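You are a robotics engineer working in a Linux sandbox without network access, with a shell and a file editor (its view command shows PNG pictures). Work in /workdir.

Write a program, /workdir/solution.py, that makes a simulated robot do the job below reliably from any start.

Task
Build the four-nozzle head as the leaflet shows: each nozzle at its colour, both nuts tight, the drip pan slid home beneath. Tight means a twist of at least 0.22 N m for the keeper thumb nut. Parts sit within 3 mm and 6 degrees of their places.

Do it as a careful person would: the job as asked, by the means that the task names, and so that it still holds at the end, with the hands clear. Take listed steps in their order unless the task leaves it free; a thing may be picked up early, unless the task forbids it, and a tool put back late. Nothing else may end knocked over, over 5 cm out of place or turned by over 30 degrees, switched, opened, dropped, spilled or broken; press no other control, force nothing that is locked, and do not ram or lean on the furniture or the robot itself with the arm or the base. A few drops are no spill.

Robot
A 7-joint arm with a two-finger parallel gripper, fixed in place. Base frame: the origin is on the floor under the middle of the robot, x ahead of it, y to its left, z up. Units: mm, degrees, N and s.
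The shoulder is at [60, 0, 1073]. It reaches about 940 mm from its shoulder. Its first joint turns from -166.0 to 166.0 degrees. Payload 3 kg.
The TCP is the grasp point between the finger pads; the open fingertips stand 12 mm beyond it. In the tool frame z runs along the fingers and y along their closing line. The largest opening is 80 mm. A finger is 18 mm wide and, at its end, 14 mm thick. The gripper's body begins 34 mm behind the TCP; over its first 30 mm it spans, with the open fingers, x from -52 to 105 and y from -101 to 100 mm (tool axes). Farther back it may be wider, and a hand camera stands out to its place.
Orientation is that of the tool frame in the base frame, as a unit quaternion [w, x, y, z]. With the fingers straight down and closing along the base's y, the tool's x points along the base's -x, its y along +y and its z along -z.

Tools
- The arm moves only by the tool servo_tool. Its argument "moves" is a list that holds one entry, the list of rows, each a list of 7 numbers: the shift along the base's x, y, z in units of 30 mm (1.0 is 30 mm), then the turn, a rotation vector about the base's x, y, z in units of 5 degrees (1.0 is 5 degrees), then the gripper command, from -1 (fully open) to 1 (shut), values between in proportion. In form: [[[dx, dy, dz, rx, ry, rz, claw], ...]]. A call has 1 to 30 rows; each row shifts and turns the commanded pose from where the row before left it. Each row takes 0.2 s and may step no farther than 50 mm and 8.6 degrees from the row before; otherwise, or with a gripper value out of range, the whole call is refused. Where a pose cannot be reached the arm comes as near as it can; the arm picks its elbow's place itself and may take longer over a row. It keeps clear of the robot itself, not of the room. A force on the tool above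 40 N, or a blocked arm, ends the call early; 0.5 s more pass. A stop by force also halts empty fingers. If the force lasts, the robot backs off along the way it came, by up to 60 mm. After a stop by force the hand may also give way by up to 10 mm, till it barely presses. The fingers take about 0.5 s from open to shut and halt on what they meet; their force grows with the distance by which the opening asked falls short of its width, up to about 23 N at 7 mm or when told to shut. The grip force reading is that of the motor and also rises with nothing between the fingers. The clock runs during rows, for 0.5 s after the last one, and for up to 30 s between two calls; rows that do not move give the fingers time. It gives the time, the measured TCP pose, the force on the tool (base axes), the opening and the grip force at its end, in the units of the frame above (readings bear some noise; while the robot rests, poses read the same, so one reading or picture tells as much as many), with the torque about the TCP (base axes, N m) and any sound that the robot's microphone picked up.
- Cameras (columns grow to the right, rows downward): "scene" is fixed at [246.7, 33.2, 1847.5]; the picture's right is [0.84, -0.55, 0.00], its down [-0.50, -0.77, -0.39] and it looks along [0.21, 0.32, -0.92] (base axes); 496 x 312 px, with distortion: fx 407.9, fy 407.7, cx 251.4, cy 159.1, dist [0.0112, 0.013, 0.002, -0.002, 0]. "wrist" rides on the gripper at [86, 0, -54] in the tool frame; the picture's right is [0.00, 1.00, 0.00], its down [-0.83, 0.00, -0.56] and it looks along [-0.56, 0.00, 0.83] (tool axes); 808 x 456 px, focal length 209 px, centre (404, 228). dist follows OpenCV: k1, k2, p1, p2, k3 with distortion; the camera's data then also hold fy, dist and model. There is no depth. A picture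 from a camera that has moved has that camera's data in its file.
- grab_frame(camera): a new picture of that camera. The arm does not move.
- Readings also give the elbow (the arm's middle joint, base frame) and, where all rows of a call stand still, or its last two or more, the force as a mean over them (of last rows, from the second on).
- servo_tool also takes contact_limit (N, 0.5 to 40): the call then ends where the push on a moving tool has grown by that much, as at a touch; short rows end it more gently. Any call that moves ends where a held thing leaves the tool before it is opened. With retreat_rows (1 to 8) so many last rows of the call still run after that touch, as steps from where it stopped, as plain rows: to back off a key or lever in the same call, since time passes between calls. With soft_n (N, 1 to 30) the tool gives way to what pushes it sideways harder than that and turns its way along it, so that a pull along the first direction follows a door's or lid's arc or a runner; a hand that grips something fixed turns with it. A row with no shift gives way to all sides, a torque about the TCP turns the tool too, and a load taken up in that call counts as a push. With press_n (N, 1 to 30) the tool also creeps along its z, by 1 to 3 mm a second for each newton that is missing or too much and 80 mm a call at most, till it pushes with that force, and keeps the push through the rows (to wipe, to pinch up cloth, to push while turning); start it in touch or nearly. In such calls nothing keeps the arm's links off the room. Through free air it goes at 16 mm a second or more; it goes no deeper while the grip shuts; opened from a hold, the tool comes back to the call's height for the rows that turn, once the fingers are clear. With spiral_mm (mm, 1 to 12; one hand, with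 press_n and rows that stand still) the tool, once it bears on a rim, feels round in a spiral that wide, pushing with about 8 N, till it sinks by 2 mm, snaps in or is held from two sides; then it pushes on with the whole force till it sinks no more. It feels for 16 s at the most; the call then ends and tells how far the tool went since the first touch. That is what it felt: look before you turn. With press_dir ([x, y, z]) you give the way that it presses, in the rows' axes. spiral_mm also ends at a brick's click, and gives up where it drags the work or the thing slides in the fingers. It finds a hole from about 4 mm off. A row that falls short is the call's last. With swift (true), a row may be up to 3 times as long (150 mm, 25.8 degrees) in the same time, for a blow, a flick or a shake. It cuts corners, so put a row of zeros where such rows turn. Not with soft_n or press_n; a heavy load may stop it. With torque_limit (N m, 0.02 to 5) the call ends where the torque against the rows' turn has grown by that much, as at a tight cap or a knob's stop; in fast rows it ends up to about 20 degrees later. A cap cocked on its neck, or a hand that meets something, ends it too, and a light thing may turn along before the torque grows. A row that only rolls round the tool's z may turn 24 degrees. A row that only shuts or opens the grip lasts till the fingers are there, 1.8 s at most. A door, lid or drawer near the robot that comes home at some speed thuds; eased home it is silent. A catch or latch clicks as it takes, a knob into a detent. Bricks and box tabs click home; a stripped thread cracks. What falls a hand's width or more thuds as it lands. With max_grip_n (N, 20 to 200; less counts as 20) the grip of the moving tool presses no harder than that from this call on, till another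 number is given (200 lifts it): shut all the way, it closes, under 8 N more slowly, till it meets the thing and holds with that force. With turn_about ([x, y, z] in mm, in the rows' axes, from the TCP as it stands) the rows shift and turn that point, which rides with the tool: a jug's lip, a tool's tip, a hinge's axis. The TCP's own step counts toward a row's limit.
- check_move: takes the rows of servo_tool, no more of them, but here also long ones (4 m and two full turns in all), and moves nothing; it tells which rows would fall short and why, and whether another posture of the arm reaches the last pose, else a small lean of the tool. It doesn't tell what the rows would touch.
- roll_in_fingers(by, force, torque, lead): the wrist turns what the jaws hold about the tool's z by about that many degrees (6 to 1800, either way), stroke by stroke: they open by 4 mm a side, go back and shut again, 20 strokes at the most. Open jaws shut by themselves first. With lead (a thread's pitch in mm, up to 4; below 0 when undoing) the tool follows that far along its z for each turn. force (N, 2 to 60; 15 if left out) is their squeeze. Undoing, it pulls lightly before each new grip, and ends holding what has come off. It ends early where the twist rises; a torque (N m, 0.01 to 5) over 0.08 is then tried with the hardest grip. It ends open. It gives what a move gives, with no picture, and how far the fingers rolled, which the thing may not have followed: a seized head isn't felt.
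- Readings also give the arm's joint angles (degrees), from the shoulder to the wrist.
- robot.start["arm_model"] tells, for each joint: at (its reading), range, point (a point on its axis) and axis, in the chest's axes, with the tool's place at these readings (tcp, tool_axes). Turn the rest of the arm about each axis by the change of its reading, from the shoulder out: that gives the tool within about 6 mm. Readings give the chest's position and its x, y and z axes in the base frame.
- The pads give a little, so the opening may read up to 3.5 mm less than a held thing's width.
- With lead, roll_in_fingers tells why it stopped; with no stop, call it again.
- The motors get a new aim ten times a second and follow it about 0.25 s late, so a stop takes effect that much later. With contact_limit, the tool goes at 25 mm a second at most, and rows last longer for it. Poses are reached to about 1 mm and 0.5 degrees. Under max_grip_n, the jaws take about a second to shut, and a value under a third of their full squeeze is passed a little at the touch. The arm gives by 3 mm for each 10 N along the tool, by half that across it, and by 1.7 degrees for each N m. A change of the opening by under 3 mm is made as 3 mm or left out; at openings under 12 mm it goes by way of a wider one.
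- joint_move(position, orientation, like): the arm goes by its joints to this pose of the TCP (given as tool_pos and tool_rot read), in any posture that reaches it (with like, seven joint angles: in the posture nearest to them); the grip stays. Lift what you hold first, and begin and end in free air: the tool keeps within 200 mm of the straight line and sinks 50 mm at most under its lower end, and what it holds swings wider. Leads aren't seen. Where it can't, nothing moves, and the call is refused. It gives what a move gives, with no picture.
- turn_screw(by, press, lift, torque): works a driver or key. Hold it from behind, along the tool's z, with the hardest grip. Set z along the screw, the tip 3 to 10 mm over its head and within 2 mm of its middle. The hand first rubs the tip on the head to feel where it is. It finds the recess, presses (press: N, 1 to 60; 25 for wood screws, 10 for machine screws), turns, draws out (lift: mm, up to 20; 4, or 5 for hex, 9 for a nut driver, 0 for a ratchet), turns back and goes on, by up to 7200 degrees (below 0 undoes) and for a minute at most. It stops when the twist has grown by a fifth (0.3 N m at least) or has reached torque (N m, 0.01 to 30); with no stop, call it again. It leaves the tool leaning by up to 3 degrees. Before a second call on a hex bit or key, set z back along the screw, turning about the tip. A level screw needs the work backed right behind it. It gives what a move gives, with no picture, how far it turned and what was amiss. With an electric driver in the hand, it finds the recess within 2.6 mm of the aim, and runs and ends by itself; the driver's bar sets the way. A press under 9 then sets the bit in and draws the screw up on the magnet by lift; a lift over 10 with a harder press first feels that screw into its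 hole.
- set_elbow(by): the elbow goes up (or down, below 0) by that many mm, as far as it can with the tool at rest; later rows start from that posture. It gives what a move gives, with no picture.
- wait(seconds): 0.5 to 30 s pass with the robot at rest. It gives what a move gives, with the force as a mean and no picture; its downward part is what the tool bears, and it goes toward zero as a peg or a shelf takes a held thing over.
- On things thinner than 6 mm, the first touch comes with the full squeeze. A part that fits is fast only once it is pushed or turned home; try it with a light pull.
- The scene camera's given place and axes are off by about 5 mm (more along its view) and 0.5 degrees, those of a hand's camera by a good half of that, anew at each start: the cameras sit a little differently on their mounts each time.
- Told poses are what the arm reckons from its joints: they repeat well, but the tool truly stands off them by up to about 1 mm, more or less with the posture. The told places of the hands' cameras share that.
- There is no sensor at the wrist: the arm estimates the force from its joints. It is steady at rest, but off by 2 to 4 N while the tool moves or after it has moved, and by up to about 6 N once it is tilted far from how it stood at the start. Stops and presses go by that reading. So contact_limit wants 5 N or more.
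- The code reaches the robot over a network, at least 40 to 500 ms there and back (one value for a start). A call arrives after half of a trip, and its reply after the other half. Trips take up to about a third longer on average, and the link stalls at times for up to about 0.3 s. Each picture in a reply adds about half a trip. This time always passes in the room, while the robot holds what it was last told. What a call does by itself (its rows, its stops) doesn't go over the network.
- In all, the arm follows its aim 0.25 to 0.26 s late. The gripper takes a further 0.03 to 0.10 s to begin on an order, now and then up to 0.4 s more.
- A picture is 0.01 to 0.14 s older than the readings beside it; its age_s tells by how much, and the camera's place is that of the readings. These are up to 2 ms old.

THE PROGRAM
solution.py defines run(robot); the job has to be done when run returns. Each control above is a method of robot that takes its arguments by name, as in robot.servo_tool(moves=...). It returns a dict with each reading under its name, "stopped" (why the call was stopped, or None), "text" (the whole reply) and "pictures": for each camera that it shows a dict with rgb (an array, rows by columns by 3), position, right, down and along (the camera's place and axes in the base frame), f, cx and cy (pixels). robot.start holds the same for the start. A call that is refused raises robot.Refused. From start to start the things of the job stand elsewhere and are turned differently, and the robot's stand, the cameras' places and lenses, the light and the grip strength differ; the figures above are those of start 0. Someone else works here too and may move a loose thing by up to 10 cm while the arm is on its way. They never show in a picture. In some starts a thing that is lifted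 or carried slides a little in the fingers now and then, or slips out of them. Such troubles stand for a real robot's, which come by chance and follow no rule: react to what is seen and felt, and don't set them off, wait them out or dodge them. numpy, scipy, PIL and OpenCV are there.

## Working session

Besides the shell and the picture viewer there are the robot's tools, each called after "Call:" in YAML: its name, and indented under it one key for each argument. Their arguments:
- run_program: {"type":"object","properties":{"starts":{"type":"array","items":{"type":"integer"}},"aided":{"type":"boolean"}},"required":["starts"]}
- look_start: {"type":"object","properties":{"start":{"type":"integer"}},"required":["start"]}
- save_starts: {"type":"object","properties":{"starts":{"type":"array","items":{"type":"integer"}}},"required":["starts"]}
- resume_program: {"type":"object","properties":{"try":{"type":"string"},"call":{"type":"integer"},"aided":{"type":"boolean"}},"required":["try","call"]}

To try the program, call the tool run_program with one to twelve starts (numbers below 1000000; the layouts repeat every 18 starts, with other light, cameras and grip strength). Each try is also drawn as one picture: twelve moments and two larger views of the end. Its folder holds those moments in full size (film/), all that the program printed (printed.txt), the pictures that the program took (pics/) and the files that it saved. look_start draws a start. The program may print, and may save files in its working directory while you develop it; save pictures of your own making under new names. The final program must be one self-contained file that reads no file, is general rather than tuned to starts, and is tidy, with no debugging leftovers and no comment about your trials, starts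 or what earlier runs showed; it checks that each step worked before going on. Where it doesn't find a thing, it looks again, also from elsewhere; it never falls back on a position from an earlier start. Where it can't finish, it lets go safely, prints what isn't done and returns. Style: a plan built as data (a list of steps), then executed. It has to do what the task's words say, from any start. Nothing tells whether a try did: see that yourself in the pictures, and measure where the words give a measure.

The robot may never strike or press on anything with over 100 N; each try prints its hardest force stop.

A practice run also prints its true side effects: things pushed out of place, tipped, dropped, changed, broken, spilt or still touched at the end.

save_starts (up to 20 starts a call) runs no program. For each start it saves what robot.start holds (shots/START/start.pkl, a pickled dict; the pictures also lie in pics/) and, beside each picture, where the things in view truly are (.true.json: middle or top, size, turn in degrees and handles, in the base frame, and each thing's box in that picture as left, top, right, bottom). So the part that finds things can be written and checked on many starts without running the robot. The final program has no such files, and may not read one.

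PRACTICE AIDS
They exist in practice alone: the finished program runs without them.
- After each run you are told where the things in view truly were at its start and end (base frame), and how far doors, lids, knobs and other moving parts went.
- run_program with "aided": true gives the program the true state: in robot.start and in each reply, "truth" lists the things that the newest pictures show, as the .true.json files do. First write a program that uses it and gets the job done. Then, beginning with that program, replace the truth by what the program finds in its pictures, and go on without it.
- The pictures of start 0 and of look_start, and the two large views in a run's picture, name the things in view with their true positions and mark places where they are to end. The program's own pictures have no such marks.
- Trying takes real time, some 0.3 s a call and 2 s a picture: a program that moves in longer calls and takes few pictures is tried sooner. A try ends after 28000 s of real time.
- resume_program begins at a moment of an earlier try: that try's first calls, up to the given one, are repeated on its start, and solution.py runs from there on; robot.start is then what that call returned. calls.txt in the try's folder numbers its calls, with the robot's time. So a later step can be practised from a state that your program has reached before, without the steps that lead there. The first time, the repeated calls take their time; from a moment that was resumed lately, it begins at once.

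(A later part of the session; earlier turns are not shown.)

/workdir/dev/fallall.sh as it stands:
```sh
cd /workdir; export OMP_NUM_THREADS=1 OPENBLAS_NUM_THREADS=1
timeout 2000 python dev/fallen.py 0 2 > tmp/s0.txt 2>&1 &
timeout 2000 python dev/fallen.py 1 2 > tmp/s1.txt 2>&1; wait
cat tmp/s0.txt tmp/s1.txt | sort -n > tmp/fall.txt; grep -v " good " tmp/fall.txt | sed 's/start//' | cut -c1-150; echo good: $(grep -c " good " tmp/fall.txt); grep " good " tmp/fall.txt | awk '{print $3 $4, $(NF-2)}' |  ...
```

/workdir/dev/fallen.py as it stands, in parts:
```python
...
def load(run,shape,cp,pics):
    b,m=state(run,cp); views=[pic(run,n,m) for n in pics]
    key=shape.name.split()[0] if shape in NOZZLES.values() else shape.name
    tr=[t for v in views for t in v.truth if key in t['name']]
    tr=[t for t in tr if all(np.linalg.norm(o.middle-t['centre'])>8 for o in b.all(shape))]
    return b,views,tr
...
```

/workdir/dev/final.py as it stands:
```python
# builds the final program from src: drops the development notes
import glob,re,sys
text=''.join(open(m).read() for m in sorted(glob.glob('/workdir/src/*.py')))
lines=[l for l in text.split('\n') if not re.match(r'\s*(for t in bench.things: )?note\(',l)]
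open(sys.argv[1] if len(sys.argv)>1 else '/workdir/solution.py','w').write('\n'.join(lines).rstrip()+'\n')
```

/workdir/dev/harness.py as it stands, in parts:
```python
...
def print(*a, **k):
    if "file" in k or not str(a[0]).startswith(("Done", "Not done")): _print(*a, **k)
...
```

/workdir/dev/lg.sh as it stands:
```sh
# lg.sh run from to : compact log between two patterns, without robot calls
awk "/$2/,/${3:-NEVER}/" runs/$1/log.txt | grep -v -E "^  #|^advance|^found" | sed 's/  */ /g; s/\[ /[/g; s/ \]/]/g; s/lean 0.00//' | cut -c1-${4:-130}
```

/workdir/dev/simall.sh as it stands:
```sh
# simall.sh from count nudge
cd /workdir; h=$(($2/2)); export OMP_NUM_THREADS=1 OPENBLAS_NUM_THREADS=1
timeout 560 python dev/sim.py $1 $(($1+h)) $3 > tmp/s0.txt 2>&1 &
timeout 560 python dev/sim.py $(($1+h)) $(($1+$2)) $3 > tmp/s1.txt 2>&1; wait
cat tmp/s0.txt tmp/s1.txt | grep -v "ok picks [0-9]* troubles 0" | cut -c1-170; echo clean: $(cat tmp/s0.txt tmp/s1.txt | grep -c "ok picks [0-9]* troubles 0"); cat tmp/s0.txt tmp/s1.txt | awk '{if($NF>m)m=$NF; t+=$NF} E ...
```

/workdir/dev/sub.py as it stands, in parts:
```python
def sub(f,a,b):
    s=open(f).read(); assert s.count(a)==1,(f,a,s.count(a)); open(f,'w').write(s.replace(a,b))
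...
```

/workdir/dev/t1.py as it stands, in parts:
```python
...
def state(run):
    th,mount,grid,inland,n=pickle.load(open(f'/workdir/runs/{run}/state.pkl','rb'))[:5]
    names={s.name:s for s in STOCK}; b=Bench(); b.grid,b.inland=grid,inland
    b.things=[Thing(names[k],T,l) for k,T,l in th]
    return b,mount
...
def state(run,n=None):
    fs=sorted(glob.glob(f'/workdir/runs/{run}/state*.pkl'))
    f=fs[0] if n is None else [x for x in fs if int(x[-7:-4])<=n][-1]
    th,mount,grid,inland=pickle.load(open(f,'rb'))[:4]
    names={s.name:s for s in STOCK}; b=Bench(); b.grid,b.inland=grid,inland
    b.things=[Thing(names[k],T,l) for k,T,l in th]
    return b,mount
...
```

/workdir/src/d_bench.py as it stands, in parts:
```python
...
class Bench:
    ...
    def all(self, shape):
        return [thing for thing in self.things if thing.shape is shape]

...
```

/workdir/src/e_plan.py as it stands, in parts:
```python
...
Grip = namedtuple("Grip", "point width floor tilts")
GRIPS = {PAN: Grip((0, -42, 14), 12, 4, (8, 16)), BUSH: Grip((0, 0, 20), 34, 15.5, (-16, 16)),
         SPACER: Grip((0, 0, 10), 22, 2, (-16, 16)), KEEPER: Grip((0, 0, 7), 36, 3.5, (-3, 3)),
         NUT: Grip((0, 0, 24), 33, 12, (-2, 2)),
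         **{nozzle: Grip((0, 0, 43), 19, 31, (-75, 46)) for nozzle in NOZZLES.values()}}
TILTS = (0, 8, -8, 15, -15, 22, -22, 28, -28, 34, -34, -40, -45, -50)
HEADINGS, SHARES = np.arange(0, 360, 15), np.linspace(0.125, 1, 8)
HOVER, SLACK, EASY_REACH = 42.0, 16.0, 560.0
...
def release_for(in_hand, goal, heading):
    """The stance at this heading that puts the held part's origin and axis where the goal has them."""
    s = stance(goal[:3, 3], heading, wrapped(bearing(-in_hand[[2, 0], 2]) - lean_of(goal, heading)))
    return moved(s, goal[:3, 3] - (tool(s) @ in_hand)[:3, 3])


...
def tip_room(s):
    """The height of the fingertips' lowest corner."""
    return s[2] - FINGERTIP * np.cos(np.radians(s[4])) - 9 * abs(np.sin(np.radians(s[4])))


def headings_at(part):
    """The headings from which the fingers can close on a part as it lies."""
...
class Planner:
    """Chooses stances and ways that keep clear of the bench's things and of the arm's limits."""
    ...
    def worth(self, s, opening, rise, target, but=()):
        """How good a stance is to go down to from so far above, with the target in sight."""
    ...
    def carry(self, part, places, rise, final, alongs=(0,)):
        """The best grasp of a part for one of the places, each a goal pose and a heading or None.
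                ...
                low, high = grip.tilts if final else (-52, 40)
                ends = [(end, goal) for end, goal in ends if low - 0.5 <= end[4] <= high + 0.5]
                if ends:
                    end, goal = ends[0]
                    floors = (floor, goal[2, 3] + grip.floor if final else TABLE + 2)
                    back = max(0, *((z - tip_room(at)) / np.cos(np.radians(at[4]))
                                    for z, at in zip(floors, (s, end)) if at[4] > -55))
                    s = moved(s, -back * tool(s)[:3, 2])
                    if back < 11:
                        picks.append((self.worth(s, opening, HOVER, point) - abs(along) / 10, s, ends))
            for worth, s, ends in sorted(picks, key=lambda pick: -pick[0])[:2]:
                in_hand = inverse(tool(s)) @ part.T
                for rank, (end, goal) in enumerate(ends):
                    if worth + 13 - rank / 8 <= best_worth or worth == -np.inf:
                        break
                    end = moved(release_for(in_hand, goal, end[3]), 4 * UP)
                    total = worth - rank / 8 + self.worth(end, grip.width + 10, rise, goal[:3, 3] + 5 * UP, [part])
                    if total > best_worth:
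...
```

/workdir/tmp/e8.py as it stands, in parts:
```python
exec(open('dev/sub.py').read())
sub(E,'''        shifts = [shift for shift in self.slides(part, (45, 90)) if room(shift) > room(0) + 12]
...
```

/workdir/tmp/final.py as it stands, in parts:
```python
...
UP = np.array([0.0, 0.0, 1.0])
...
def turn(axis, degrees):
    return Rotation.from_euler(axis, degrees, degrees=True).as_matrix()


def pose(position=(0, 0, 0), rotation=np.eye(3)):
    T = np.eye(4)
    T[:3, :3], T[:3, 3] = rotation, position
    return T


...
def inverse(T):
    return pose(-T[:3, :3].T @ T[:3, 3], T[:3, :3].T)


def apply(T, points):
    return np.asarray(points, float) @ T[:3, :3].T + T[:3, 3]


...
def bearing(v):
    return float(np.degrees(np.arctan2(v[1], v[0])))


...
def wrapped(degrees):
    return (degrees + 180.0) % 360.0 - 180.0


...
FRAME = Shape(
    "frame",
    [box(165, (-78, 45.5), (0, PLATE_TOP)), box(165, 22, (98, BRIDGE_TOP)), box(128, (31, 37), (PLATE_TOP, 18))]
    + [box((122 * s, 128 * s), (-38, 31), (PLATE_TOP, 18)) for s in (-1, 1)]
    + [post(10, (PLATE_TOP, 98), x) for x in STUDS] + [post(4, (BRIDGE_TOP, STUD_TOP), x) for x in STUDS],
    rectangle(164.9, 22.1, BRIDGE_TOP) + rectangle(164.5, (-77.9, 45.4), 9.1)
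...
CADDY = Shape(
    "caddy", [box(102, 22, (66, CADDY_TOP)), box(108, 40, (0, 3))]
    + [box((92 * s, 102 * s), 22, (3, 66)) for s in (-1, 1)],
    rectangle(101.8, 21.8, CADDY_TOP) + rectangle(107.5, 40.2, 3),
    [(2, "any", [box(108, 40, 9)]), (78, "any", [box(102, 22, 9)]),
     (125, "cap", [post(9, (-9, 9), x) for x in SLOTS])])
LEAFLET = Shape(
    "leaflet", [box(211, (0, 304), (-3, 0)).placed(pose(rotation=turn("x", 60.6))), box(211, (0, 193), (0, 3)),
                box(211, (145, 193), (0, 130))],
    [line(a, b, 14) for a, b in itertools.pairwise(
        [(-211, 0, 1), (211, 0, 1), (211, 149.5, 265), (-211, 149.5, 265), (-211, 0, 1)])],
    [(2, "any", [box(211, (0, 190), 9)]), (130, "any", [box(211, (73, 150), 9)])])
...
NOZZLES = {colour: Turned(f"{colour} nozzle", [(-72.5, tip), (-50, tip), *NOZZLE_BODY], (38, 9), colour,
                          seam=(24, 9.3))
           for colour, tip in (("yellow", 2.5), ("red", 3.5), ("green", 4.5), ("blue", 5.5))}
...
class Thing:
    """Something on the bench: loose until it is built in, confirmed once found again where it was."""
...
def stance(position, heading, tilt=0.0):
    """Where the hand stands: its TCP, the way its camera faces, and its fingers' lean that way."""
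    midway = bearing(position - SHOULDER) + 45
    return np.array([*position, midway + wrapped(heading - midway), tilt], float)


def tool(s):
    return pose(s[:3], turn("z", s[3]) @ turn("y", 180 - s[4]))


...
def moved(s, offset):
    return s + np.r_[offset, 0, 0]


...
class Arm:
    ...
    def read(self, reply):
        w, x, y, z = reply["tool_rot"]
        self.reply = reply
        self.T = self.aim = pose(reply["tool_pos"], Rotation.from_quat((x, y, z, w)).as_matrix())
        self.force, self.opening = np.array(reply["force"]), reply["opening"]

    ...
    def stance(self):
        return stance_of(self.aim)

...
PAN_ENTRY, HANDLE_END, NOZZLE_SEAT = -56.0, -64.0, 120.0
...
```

```bash
cd /workdir; cat dev/harness.py; cat dev/wedged.py; ls runs/031_start17 runs/030_start17 | head -60; sh dev/lg.sh 032_start29 STEP | cut -c1-200 | grep -v refit | tail -30;  sh dev/lg.sh 033_start9 STEP | cut -c1-200 | grep -v refit | tail -30
```

```text
# ================================================================ development harness
import pickle, time
np.set_printoptions(suppress=True, precision=2, linewidth=170)
LOG = open("log.txt", "w"); T0 = time.process_time()
def note(*items):
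    if isinstance(items[0], str) and items[0] == "#": return
    def show(x):
        if isinstance(x, np.ndarray) and x.shape == (4, 4):
            return f"{x[:3,3].round(2)} yaw {bearing(x[:3,0]):.2f} lean {angle(x[:3,2],UP):.2f}"
        if isinstance(x, (float, np.floating)): return f"{x:.2f}"
        return str(x)
    print(*map(show, items), file=LOG, flush=True)
class Spy:
    def __init__(self, robot):
        self.robot, self.start, self.Refused, self.n, self.pics, self.opening = robot, robot.start, robot.Refused, 0, 0, robot.start["opening"]
        self.truth = None
    def __getattr__(self, name):
        def call(**kw):
            self.n += 1
            try:
                r = getattr(self.robot, name)(**kw)
            except self.robot.Refused as e:
                note(f"  #{self.n} {name} REFUSED", e); raise
            self.truth = r.get("truth", self.truth)
            if name == "grab_frame":
                pic = r["pictures"][kw["camera"]]
                pickle.dump((kw["camera"], pic, self.opening, r.get("truth")), open(f"v{self.n:03d}.pkl", "wb"))
                note(f"  #{self.n} picture", kw["camera"])
            elif name != "check_move":
                self.opening = r["opening"]
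                known = ('t','tool_pos','tool_rot','force','wrist_torque','opening','grip_force','joint angles','elbow','chest position','chest axes',"joints allow a turn about the tool's z of",'truth')
                extra = [l for l in r["text"].split("\n") if l.split(":")[0] not in known and not l.startswith("mean f")]
                opts = {k: v for k, v in kw.items() if k != "moves"}
                note(f"  #{self.n}", name if name != "servo_tool" else f"{len(kw['moves'][0])}r", opts or "", "t", r["t"], r["tool_pos"], "F", r["force"], "o", r["opening"], r["grip_force"], "j", np.round(r["joint angles"]).astype(int)[[2,3,4,5,6]], *extra)
            return r
        return call
def checkpoint(H, holes, steps):
    n = H.arm.robot.n
    note("  checkpoint", n, "cpu", time.process_time() - T0)
    pack = lambda things: [(t.shape.name, t.T, t.loose) for t in things]
    pickle.dump((pack(H.bench.things), H.arm.mount, H.bench.grid, H.bench.inland, n, holes, [s.title for s in steps], pack(H.bench.lost)), open(f'state{n:03d}.pkl', 'wb'))
def load_state(H, path):
    th, mount, H.bench.grid, H.bench.inland, n, holes, titles, lost = pickle.load(open('/workdir/runs/' + path + '.pkl', 'rb'))
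    names = {s.name: s for s in STOCK}
    H.bench.things = [Thing(names[k], T, l) for k, T, l in th]; H.arm.mount = mount; H.arm.claw = H.arm.opening
    H.bench.lost = [Thing(names[k], T, l) for k, T, l in lost]
    plan = {s.title: s for s in make_plan(holes, list(holes))}
    return holes, [plan[t] for t in titles]
_print = print
def print(*a, **k):
    if "file" in k or not str(a[0]).startswith(("Done", "Not done")): _print(*a, **k)
_run = run
def run(robot):
    _run(Spy(robot))
def resume(robot, path, count=99):
    H = Builder(Spy(robot)); holes, steps = load_state(H, path)
    for step in steps[:count]:
        note("STEP", step.title); checkpoint(H, holes, steps[steps.index(step):] if False else [s for s in steps[[t.title for t in steps].index(step.title):]])
        H.persist(H.carry_out, step); print("Done:", step.title)
def resume_lost(robot, path, at):
    H = Builder(Spy(robot)); holes, steps = load_state(H, path); step = steps[0]
    part = H.bench.loose(step.shape)[0]; part.T = H.frame.T @ pose(at); H.bench.lose(part)
    note("STEP", step.title); checkpoint(H, holes, steps)
    global ATTEMPTS; ATTEMPTS = 3
    H.persist(H.carry_out, step); _print("Done:", step.title)
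# offline: the wedged nozzles of the practice runs
import re,sys
exec(open('/workdir/dev/t1.py').read())
CASES=(('030_start17','red'),('030_start21','red'),('030_start25','yellow'),('030_start29','blue'),('028_start9','yellow'),('028_start14','red'))
def wedged(i):
    run,col=CASES[i]
    L=open(f'/workdir/runs/{run}/log.txt').read().split('STEP put the '+col)[1].split('RESULT')[0]
    cp=int(re.search(r'checkpoint (\d+)',L).group(1)); pics=[int(x) for x in re.findall(r'#(\d+) picture',L.split('test drop')[1])]
    b,m=state(run,cp); sh=NOZZLES[col]; b.things=[t for t in b.things if t.shape is not sh]
    tr=[t for n in pics for t in pickle.load(open(f'/workdir/runs/{run}/v{n:03d}.pkl','rb'))[3] if col in t['name']][-1]
    f=re.findall(r'fallen %s nozzle \S+ \[(.*?)\] yaw (\S+) lean (\S+)'%col,L)
    if f:
        p,yaw,lean=f[-1]; lean=float(lean); T=pose(np.array(p.split(),float),turn('z',float(yaw)+180*(lean>90))@turn('y',lean))
    else:
        fr=b.all(FRAME)[0].T; R=turn('z',bearing(-fr[:3,1])+3)@turn('y',95.5); T=pose(np.array(tr['centre'])-R@sh.middle,R)
    part=Thing(sh,T); b.things.append(part)
    return b,part,m,pics
if __name__=='__main__':
  for i in range(int(sys.argv[1]),len(CASES),2):
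    b,part,m,pics=wedged(i); P=Planner(b); sh=part.shape; iF=inverse(b.all(FRAME)[0].T)
    print(CASES[i],'mid',apply(iF,part.middle).round(),'axis',round(bearing((iF@part.T)[:3,2])),'caddy',apply(iF,b.all(CADDY)[0].middle)[:2].round(),round(bearing((iF@b.all(CADDY)[0].T)[:3,0])),flush=True)
    for slack in (16,):
      for high in (0,1):
        out={}
        for along,turned,tilt in itertools.product((20,-12,43,-38,-60),HEADINGS,(0,15,-15,28,-28,-40,40,-50)):
            point,heading=apply(part.T,(0,0,along)),bearing(part.T[:3,2])+turned
            s=stance(point,heading,tilt); s[2]+=max(0.0,(point[2]-4 if high else part.footing+2)-tip_room(s))
            ih=inverse(tool(s))@part.T; skew=abs(ih[1,2])
            if skew>.9: continue
            for name,but in (('nokeeper',[part]+b.all(KEEPER)),('nopart',[part]),('all',[])):
                if P.worth(s,19+slack+(30*skew if 0 else 0),HOVER,point,but)==-np.inf: break
                g=b.gap(sh,tool(s)@centred(ih,sh),[part]+list(but))
                out.setdefault(name,[]).append((round(float(skew),2),along,tilt,round(g)))
        for k,v in out.items(): print('  high',high,k,len(v),'least skew',min(v),'best swing',max(v,key=lambda e:e[3]))
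runs/030_start17:
calls.txt
film
film.png
log.txt
pics
printed.txt
solution.py
state020.pkl
state076.pkl
state112.pkl
state148.pkl
state221.pkl
state262.pkl
state280.pkl
state298.pkl
state316.pkl
state357.pkl
state394.pkl
state430.pkl
state464.pkl
state486.pkl
v001.pkl
v004.pkl
v006.pkl
v008.pkl
v010.pkl
v012.pkl
v014.pkl
v016.pkl
v018.pkl
v020.pkl
v022.pkl
v025.pkl
v033.pkl
v035.pkl
v037.pkl
v039.pkl
v042.pkl
v046.pkl
v054.pkl
v058.pkl
v062.pkl
v076.pkl
v078.pkl
v082.pkl
v090.pkl
v092.pkl
v094.pkl
v096.pkl
v100.pkl
v104.pkl
v112.pkl
v114.pkl
v118.pkl
v126.pkl
v128.pkl
v130.pkl
v132.pkl
v136.pkl
STEP put the blue nozzle in at its mark
 checkpoint 0 cpu 0.24
fallen blue nozzle 0.00 [386.88 365.55 752.42] yaw 101.14 lean 90.43 0.56 603 [0.84] 0.86
carry blue nozzle True -inf None None
carry blue nozzle False -inf None None
sweep blue nozzle 5 72 76.82 103.74 [406.71 430.24 758.81 165. -46.] [-28.47 -106.25 0.]
fallen blue nozzle 0.00 [383.67 292.68 754.8] yaw 155.87 lean 96.06 0.54 619 [0.82] 0.83
carry blue nozzle True -inf None None
carry blue nozzle False 11.37 [418.56 277.05 756.98 155.87 -34.] 3.34
gripped 18.40 [-32.77 1.17 -19.47] [-0.09 -0.24 -0.21]
hold [-33.58 0.14 -19.01] [-32.77 0. -19.48] 0.03 0.79 0.79 70 slide 0.88
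fallen blue nozzle 0.00 [409.94 614.72 753.71] yaw -178.37 lean 89.34 0.60 625 [0.88] 0.88
carry blue nozzle True 9.71 [364.15 612.65 757.05 182.59 -45.] 59.94
gripped 18.40 [29.97 -0.15 35.2] [0.16 -0.17 0.16]
hold [30.23 -0.5 35.03] [29.97 0. 35.2] 1.32 0.57 0.57 177 slide 1.96
near [0.06 -0.86 0.47] 0.66 107
short -0.11 [0.02 -0.02 -0.11]
seated blue nozzle [-0.18 -0.9 1.07] 0.50 138
STEP put the yellow nozzle in at its mark
 checkpoint 0 cpu 0.22
fallen yellow nozzle 0.00 [739.78 255.14 753.13] yaw 109.28 lean 95.55 0.61 642 [0.89] 0.91
carry yellow nozzle True -inf None None
carry yellow nozzle False -inf None None
sweep yellow nozzle -30 23 35.40 80.28 [752.88 283.31 758.35 180. -20.] [-50. 0. 0.]
fallen yellow nozzle 0.00 [717.68 245.68 753.73] yaw 146.89 lean 97.23 0.65 631 [0.85] 0.86
carry yellow nozzle True -inf None None
carry yellow nozzle False -inf None None
pinch yellow nozzle 16.00 False 0 3.72 [686.11 266.27 758.52 146.89 -8.]
gripped 13.30 [37.81 -0.31 9.46] [0.45 -0.12 0.11]
fallen yellow nozzle 0.00 [542.71 422.37 752.89] yaw 39.46 lean 94.54 0.74 629 [0.85] 0.85
carry yellow nozzle True 1.97 [508.18 392.44 756.5 40.91 22.] 75.08
gripped 18.30 [-40.26 -0.03 19.79] [0.39 -0.04 -0.13]
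hold [-39.14 -0.11 20.4] [-40.26 0. 19.79] 1.53 0.76 0.76 51 slide 2.80
near [0.91 0.36 0.15] 0.84 138
short 2.84 [-0.13 -0.36 2.84]
seated yellow nozzle [0.02 0.46 1.05] 0.82 74
```

```bash
cd /workdir; cat > tmp/q1.py <<'EOF'
exec(open('/workdir/dev/t1.py').read())
b,m=state('030_start17',316); sh=NOZZLES['red']; b.things=[t for t in b.things if t.shape is not sh]
th,mount,g,inl,n,holes,titles,lost=pickle.load(open('/workdir/runs/030_start17/state316.pkl','rb'))
fr=b.all(FRAME)[0]; iF=inverse(fr.T)
for t in b.things: print(t.shape.name,apply(iF,t.middle).round(),t.loose)
print('frame',fr.T[:3,3],bearing(fr.T[:3,0]))
facing=bearing(fr.T[:3,1])
for p,yaw,lean in (([549.82,237.6,753.89],142.67,95.83),([548.55,237.75,753.99],139.38,94.94)):
    T=pose(p,turn('z',yaw+180)@turn('y',lean)); part=Thing(sh,T); b.things.append(part); P=Planner(b)
    goal=fr.T@pose((holes['red'],0,NOZZLE_SEAT)); places=[(goal,facing+t) for t in sorted(wrapped(HEADINGS),key=abs)]
    grip=GRIPS[sh]; point=apply(T,grip.point)
    for tilt in TILTS:
        for heading in headings_at(part):
            s=stance(point,heading,tilt); ih=inverse(tool(s))@T
            ends=[release_for(ih,goal,h) for _,h in places]
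            if -75.5<=ends[0][4]<=46.5:
                w=[P.worth(moved(e,4*UP),29,84,goal[:3,3]+5*UP,[part]) for e in ends]
                floors=(part.footing+2,goal[2,3]+grip.floor)
                back=max(0,*((z-tip_room(at))/np.cos(np.radians(at[4])) for z,at in zip(floors,(s,ends[0])) if at[4]>-55))
                s2=moved(s,-back*tool(s)[:3,2])
                print(tilt,round(heading),'end tilt',round(ends[0][4],1),'back',round(back,1),'pick',round(P.worth(s2,35,HOVER,point),1),'ends ok',sum(np.isfinite(w)),max(w))
    print(P.carry(part,places,84,True))
    b.things.remove(part)
EOF
python tmp/q1.py
```

```text
frame [ -0. -16.  72.] False
keeper bar [-259. -179.    5.] True
caddy [-320.  -30.   40.] True
leaflet [-25. 287. 132.] False
spacer [ 447. -141.    7.] True
spacer [460. -30.   7.] True
thumb nut [361. 109.  12.] True
thumb nut [285. 211.  12.] True
drip pan [ -0. -15.  21.] False
guide bush [-90.   0. 108.] False
guide bush [-30.   0. 108.] False
guide bush [ 30.   0. 108.] False
guide bush [ 90.   0. 108.] False
green nozzle [ 30.   0. 112.] False
yellow nozzle [-90.   0. 112.] False
blue nozzle [ 90.   0. 112.] False
frame [431.36 502.57 740.09] -44.95459706498028
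22 143 end tilt -73.8 back 7.5 pick -0.2 ends ok 0 -inf
28 143 end tilt -67.8 back 8.3 pick -0.9 ends ok 0 -inf
34 143 end tilt -61.8 back 9.0 pick -inf ends ok 0 -inf
-50 -37 end tilt 45.8 back 11.0 pick 5.6 ends ok 8 6.295106607095702
None
22 139 end tilt -72.9 back 6.7 pick -0.1 ends ok 0 -inf
28 139 end tilt -66.9 back 7.4 pick -0.9 ends ok 0 -inf
34 139 end tilt -60.9 back 8.1 pick -inf ends ok 0 -inf
-50 -41 end tilt 44.9 back 9.8 pick 5.5 ends ok 9 6.406356607095704
Carry(grasp=array([586.79, 204.96, 756.61, -40.62, -50.  ]), goal=array([[  0.71,   0.71,   0.  , 410.13],
       [ -0.71,   0.71,   0.  , 523.77],
       [  0.  ,   0.  ,   1.  , 860.09],
       [  0.  ,   0.  ,   0.  ,   1.  ]]), heading=np.float64(15.045402935019737))
```

```bash
cd /workdir; cat dev/sub.py; python - <<'EOF'
exec(open('dev/sub.py').read())
sub(E,"Grip((0, 0, 43), 19, 31, (-75, 46))","Grip((0, 0, 43), 19, 31, (-75, 48))")
sub(E,"                    if back < 11:\n","                    if back < (14 if part.shape in NOZZLES.values() else 11):\n")
EOF
sed -i 's/for p,yaw,lean in (/for p,yaw,lean in (([549.82,237.6,753.89],142.67,97.3),/' tmp/q1.py; python tmp/q1.py | grep -E "Carry|None|^-50"; sh dev/simall.sh -16 16 0
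```

```text
def sub(f,a,b):
    s=open(f).read(); assert s.count(a)==1,(f,a,s.count(a)); open(f,'w').write(s.replace(a,b))
A,B,C,D,E,F,G=[f'/workdir/src/{n}.py' for n in 'a_geometry b_vision c_arm d_bench e_plan f_job g_build'.split()]
Carry(grasp=array([591.49, 205.82, 756.61, -37.33, -50.  ]), goal=array([[  0.71,   0.71,   0.  , 410.13],
-50 -37 end tilt 45.8 back 11.0 pick 5.6 ends ok 8 6.295106607095702
Carry(grasp=array([590.55, 206.54, 756.61, -37.33, -50.  ]), goal=array([[  0.71,   0.71,   0.  , 410.13],
-50 -41 end tilt 44.9 back 9.8 pick 5.5 ends ok 9 6.406356607095704
Carry(grasp=array([586.79, 204.96, 756.61, -40.62, -50.  ]), goal=array([[  0.71,   0.71,   0.  , 410.13],
clean: 16
cpu max 21 mean 14
```

```bash
cd /workdir; timeout 570 sh dev/fallall.sh
```

```text
2 0 guide bush r0 none None cpu 20
3 0 guide bush r1 none None z0/s0.77/n111/o0.65/c0.87 cpu 20
5 0 yellow nozzle r0 MISS ([-102, 492, 17], 95) cpu 19
11 0 spacer r1 MISS ([-105, 9, 120], 0) z0/s0.91/n152/o0.68/c0.91 cpu 2
15 0 thumb nut r0 MISS ([391, -3, 14], 0) z0/s0.87/n113/o0.58/c0.88 cpu 10
21 11 yellow nozzle r0 none None cpu 34
22 11 yellow nozzle r1 none None cpu 29
30 3 guide bush r0 none None cpu 21
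31 3 guide bush r0 MISS ([23, 8, 29], 68) cpu 22
32 3 guide bush r1 MISS ([23, 8, 29], 68) z0/s0.81/n137/o0.66/c0.90 cpu 26
46 5 guide bush r0 MISS ([-250, 67, 21], 90) cpu 25
47 5 guide bush r1 MISS ([-250, 67, 21], 90) cpu 17
52 5 blue nozzle r0 MISS ([-214, 111, 14], 90) cpu 34
55 5 keeper bar r0 WRONG 999mm 0deg None cpu 1
56 5 thumb nut r0 WRONG 999mm 0deg None z0/s0.99/n170/o0.82/c0.92 cpu 3
57 5 thumb nut r0 WRONG 999mm 0deg None z0/s0.86/n166/o0.83/c0.92 cpu 3
58 7 guide bush r0 none None cpu 21
59 7 guide bush r1 none None cpu 30
71 7 spacer r1 MISS ([-73, -11, 119], 0) z0/s0.92/n122/o0.66/c0.89 cpu 3
73 7 thumb nut r0 MISS ([209, 24, 15], 62) cpu 8
good: 55
rednozzle z0/s0.50/n350/o0.89/c0.85 greennozzle z0/s0.51/n520/o0.78/c0.79 rednozzle z0/s0.54/n585/o0.89/c0.85 greennozzle z0/s0.55/n509/o0.77/c0.78 greennozzle z0/s0.56/n383/o0.78/c0.72 rednozzle z0/s0.56/n417/o0.84/c0.88 rednozzle z0/s0.57/n621/o0.90/c0.84 yellownozzle z0/s0.59/n605/o0.86/c0.85 rednozzle z0/s0.62/n619/o0.96/c0.91 greennozzle z0/s0.62/n622/o0.83/c0.86 greennozzle z0/s0.62/n624/o0.91/c0.87 guidebush z110/s0.64/n168/o0.66/c0.78 yellownozzle z0/s0.64/n439/o0.84/c0.88 rednozzle z0/s0.64/n469/o0.82/c0.90 rednozzle z0/s0.64/n539/o0.88/c0.87 bluenozzle z0/s0.64/n626/o0.94/c0.90 yellownozzle z0/s0.66/n320/o0.73/c0.86 bluenozzle z0/s0.67/n362/o0.84/c0.86 guidebush z0/s0.69/n194/o0.94/c0.91 yellownozzle z0/s0.69/n449/o0.80/c0.93 spacerr0 z110/s0.70/n202/o0.92/c0.93 thumbnut z0/s0.70/n210/o0.72/c0.92 guidebush z0/s0.71/n194/o0.93/c0.90 guidebush z0/s0.71/n200/o0.94/c0.89 
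```

```bash
cd /workdir; python dev/final.py tmp/final.py; python dev/lint.py tmp/final.py; grep -n "note\|checkpoint\|truth\|open(" tmp/final.py; python -m pyflakes tmp/final.py 2>&1 | head; wc tmp/final.py; grep -n "print" tmp/final.py; python -c "import sys; print(sys.version)"
```

```text
used once: ['run']
unused search score
unused make_room step
line 1175 116
783:        """Strikes a thing off, and notes where to begin looking for it."""
python3.13: No module named pyflakes
 1804 11249 91498 tmp/final.py
1748:                print(f"Trouble: {trouble}")
1796:            print(f"Done: {steps.pop(0).title}")
1798:        print(f"Stopped: {trouble}")
1799:        print("Not done:", "; ".join(step.title for step in steps) if steps else "the whole job")
1804:            print(f"Trouble in clearing away: {trouble}")
3.13.15 (main, Aug  5 2026, 12:25:43) [GCC 15.3.0]
```

```bash
cd /workdir; sed -n 1175p tmp/final.py
```

```text
        walls = [block for shape in (FRAME, CADDY, LEAFLET) for thing in bench.all(shape) for block in thing.blocks]
```

```bash
cd /workdir; python - <<'EOF'
exec(open('dev/sub.py').read())
sub(E,"        walls = [block for shape in (FRAME, CADDY, LEAFLET) for thing in bench.all(shape) for block in thing.blocks]\n",
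"        walls = [block for thing in bench.things if thing.shape in (FRAME, CADDY, LEAFLET)\n                 for block in thing.blocks]\n")
EOF
python dev/final.py; python dev/lint.py solution.py; python -m py_compile solution.py; md5sum solution.py; cp solution.py tmp/final_v1.py; rm -rf tmp/src_v1; cp -r src tmp/src_v1
```

```text
used once: ['run']
unused search score
unused make_room step
c368733d366c7b51c9c73707561f5a1c  solution.py
```

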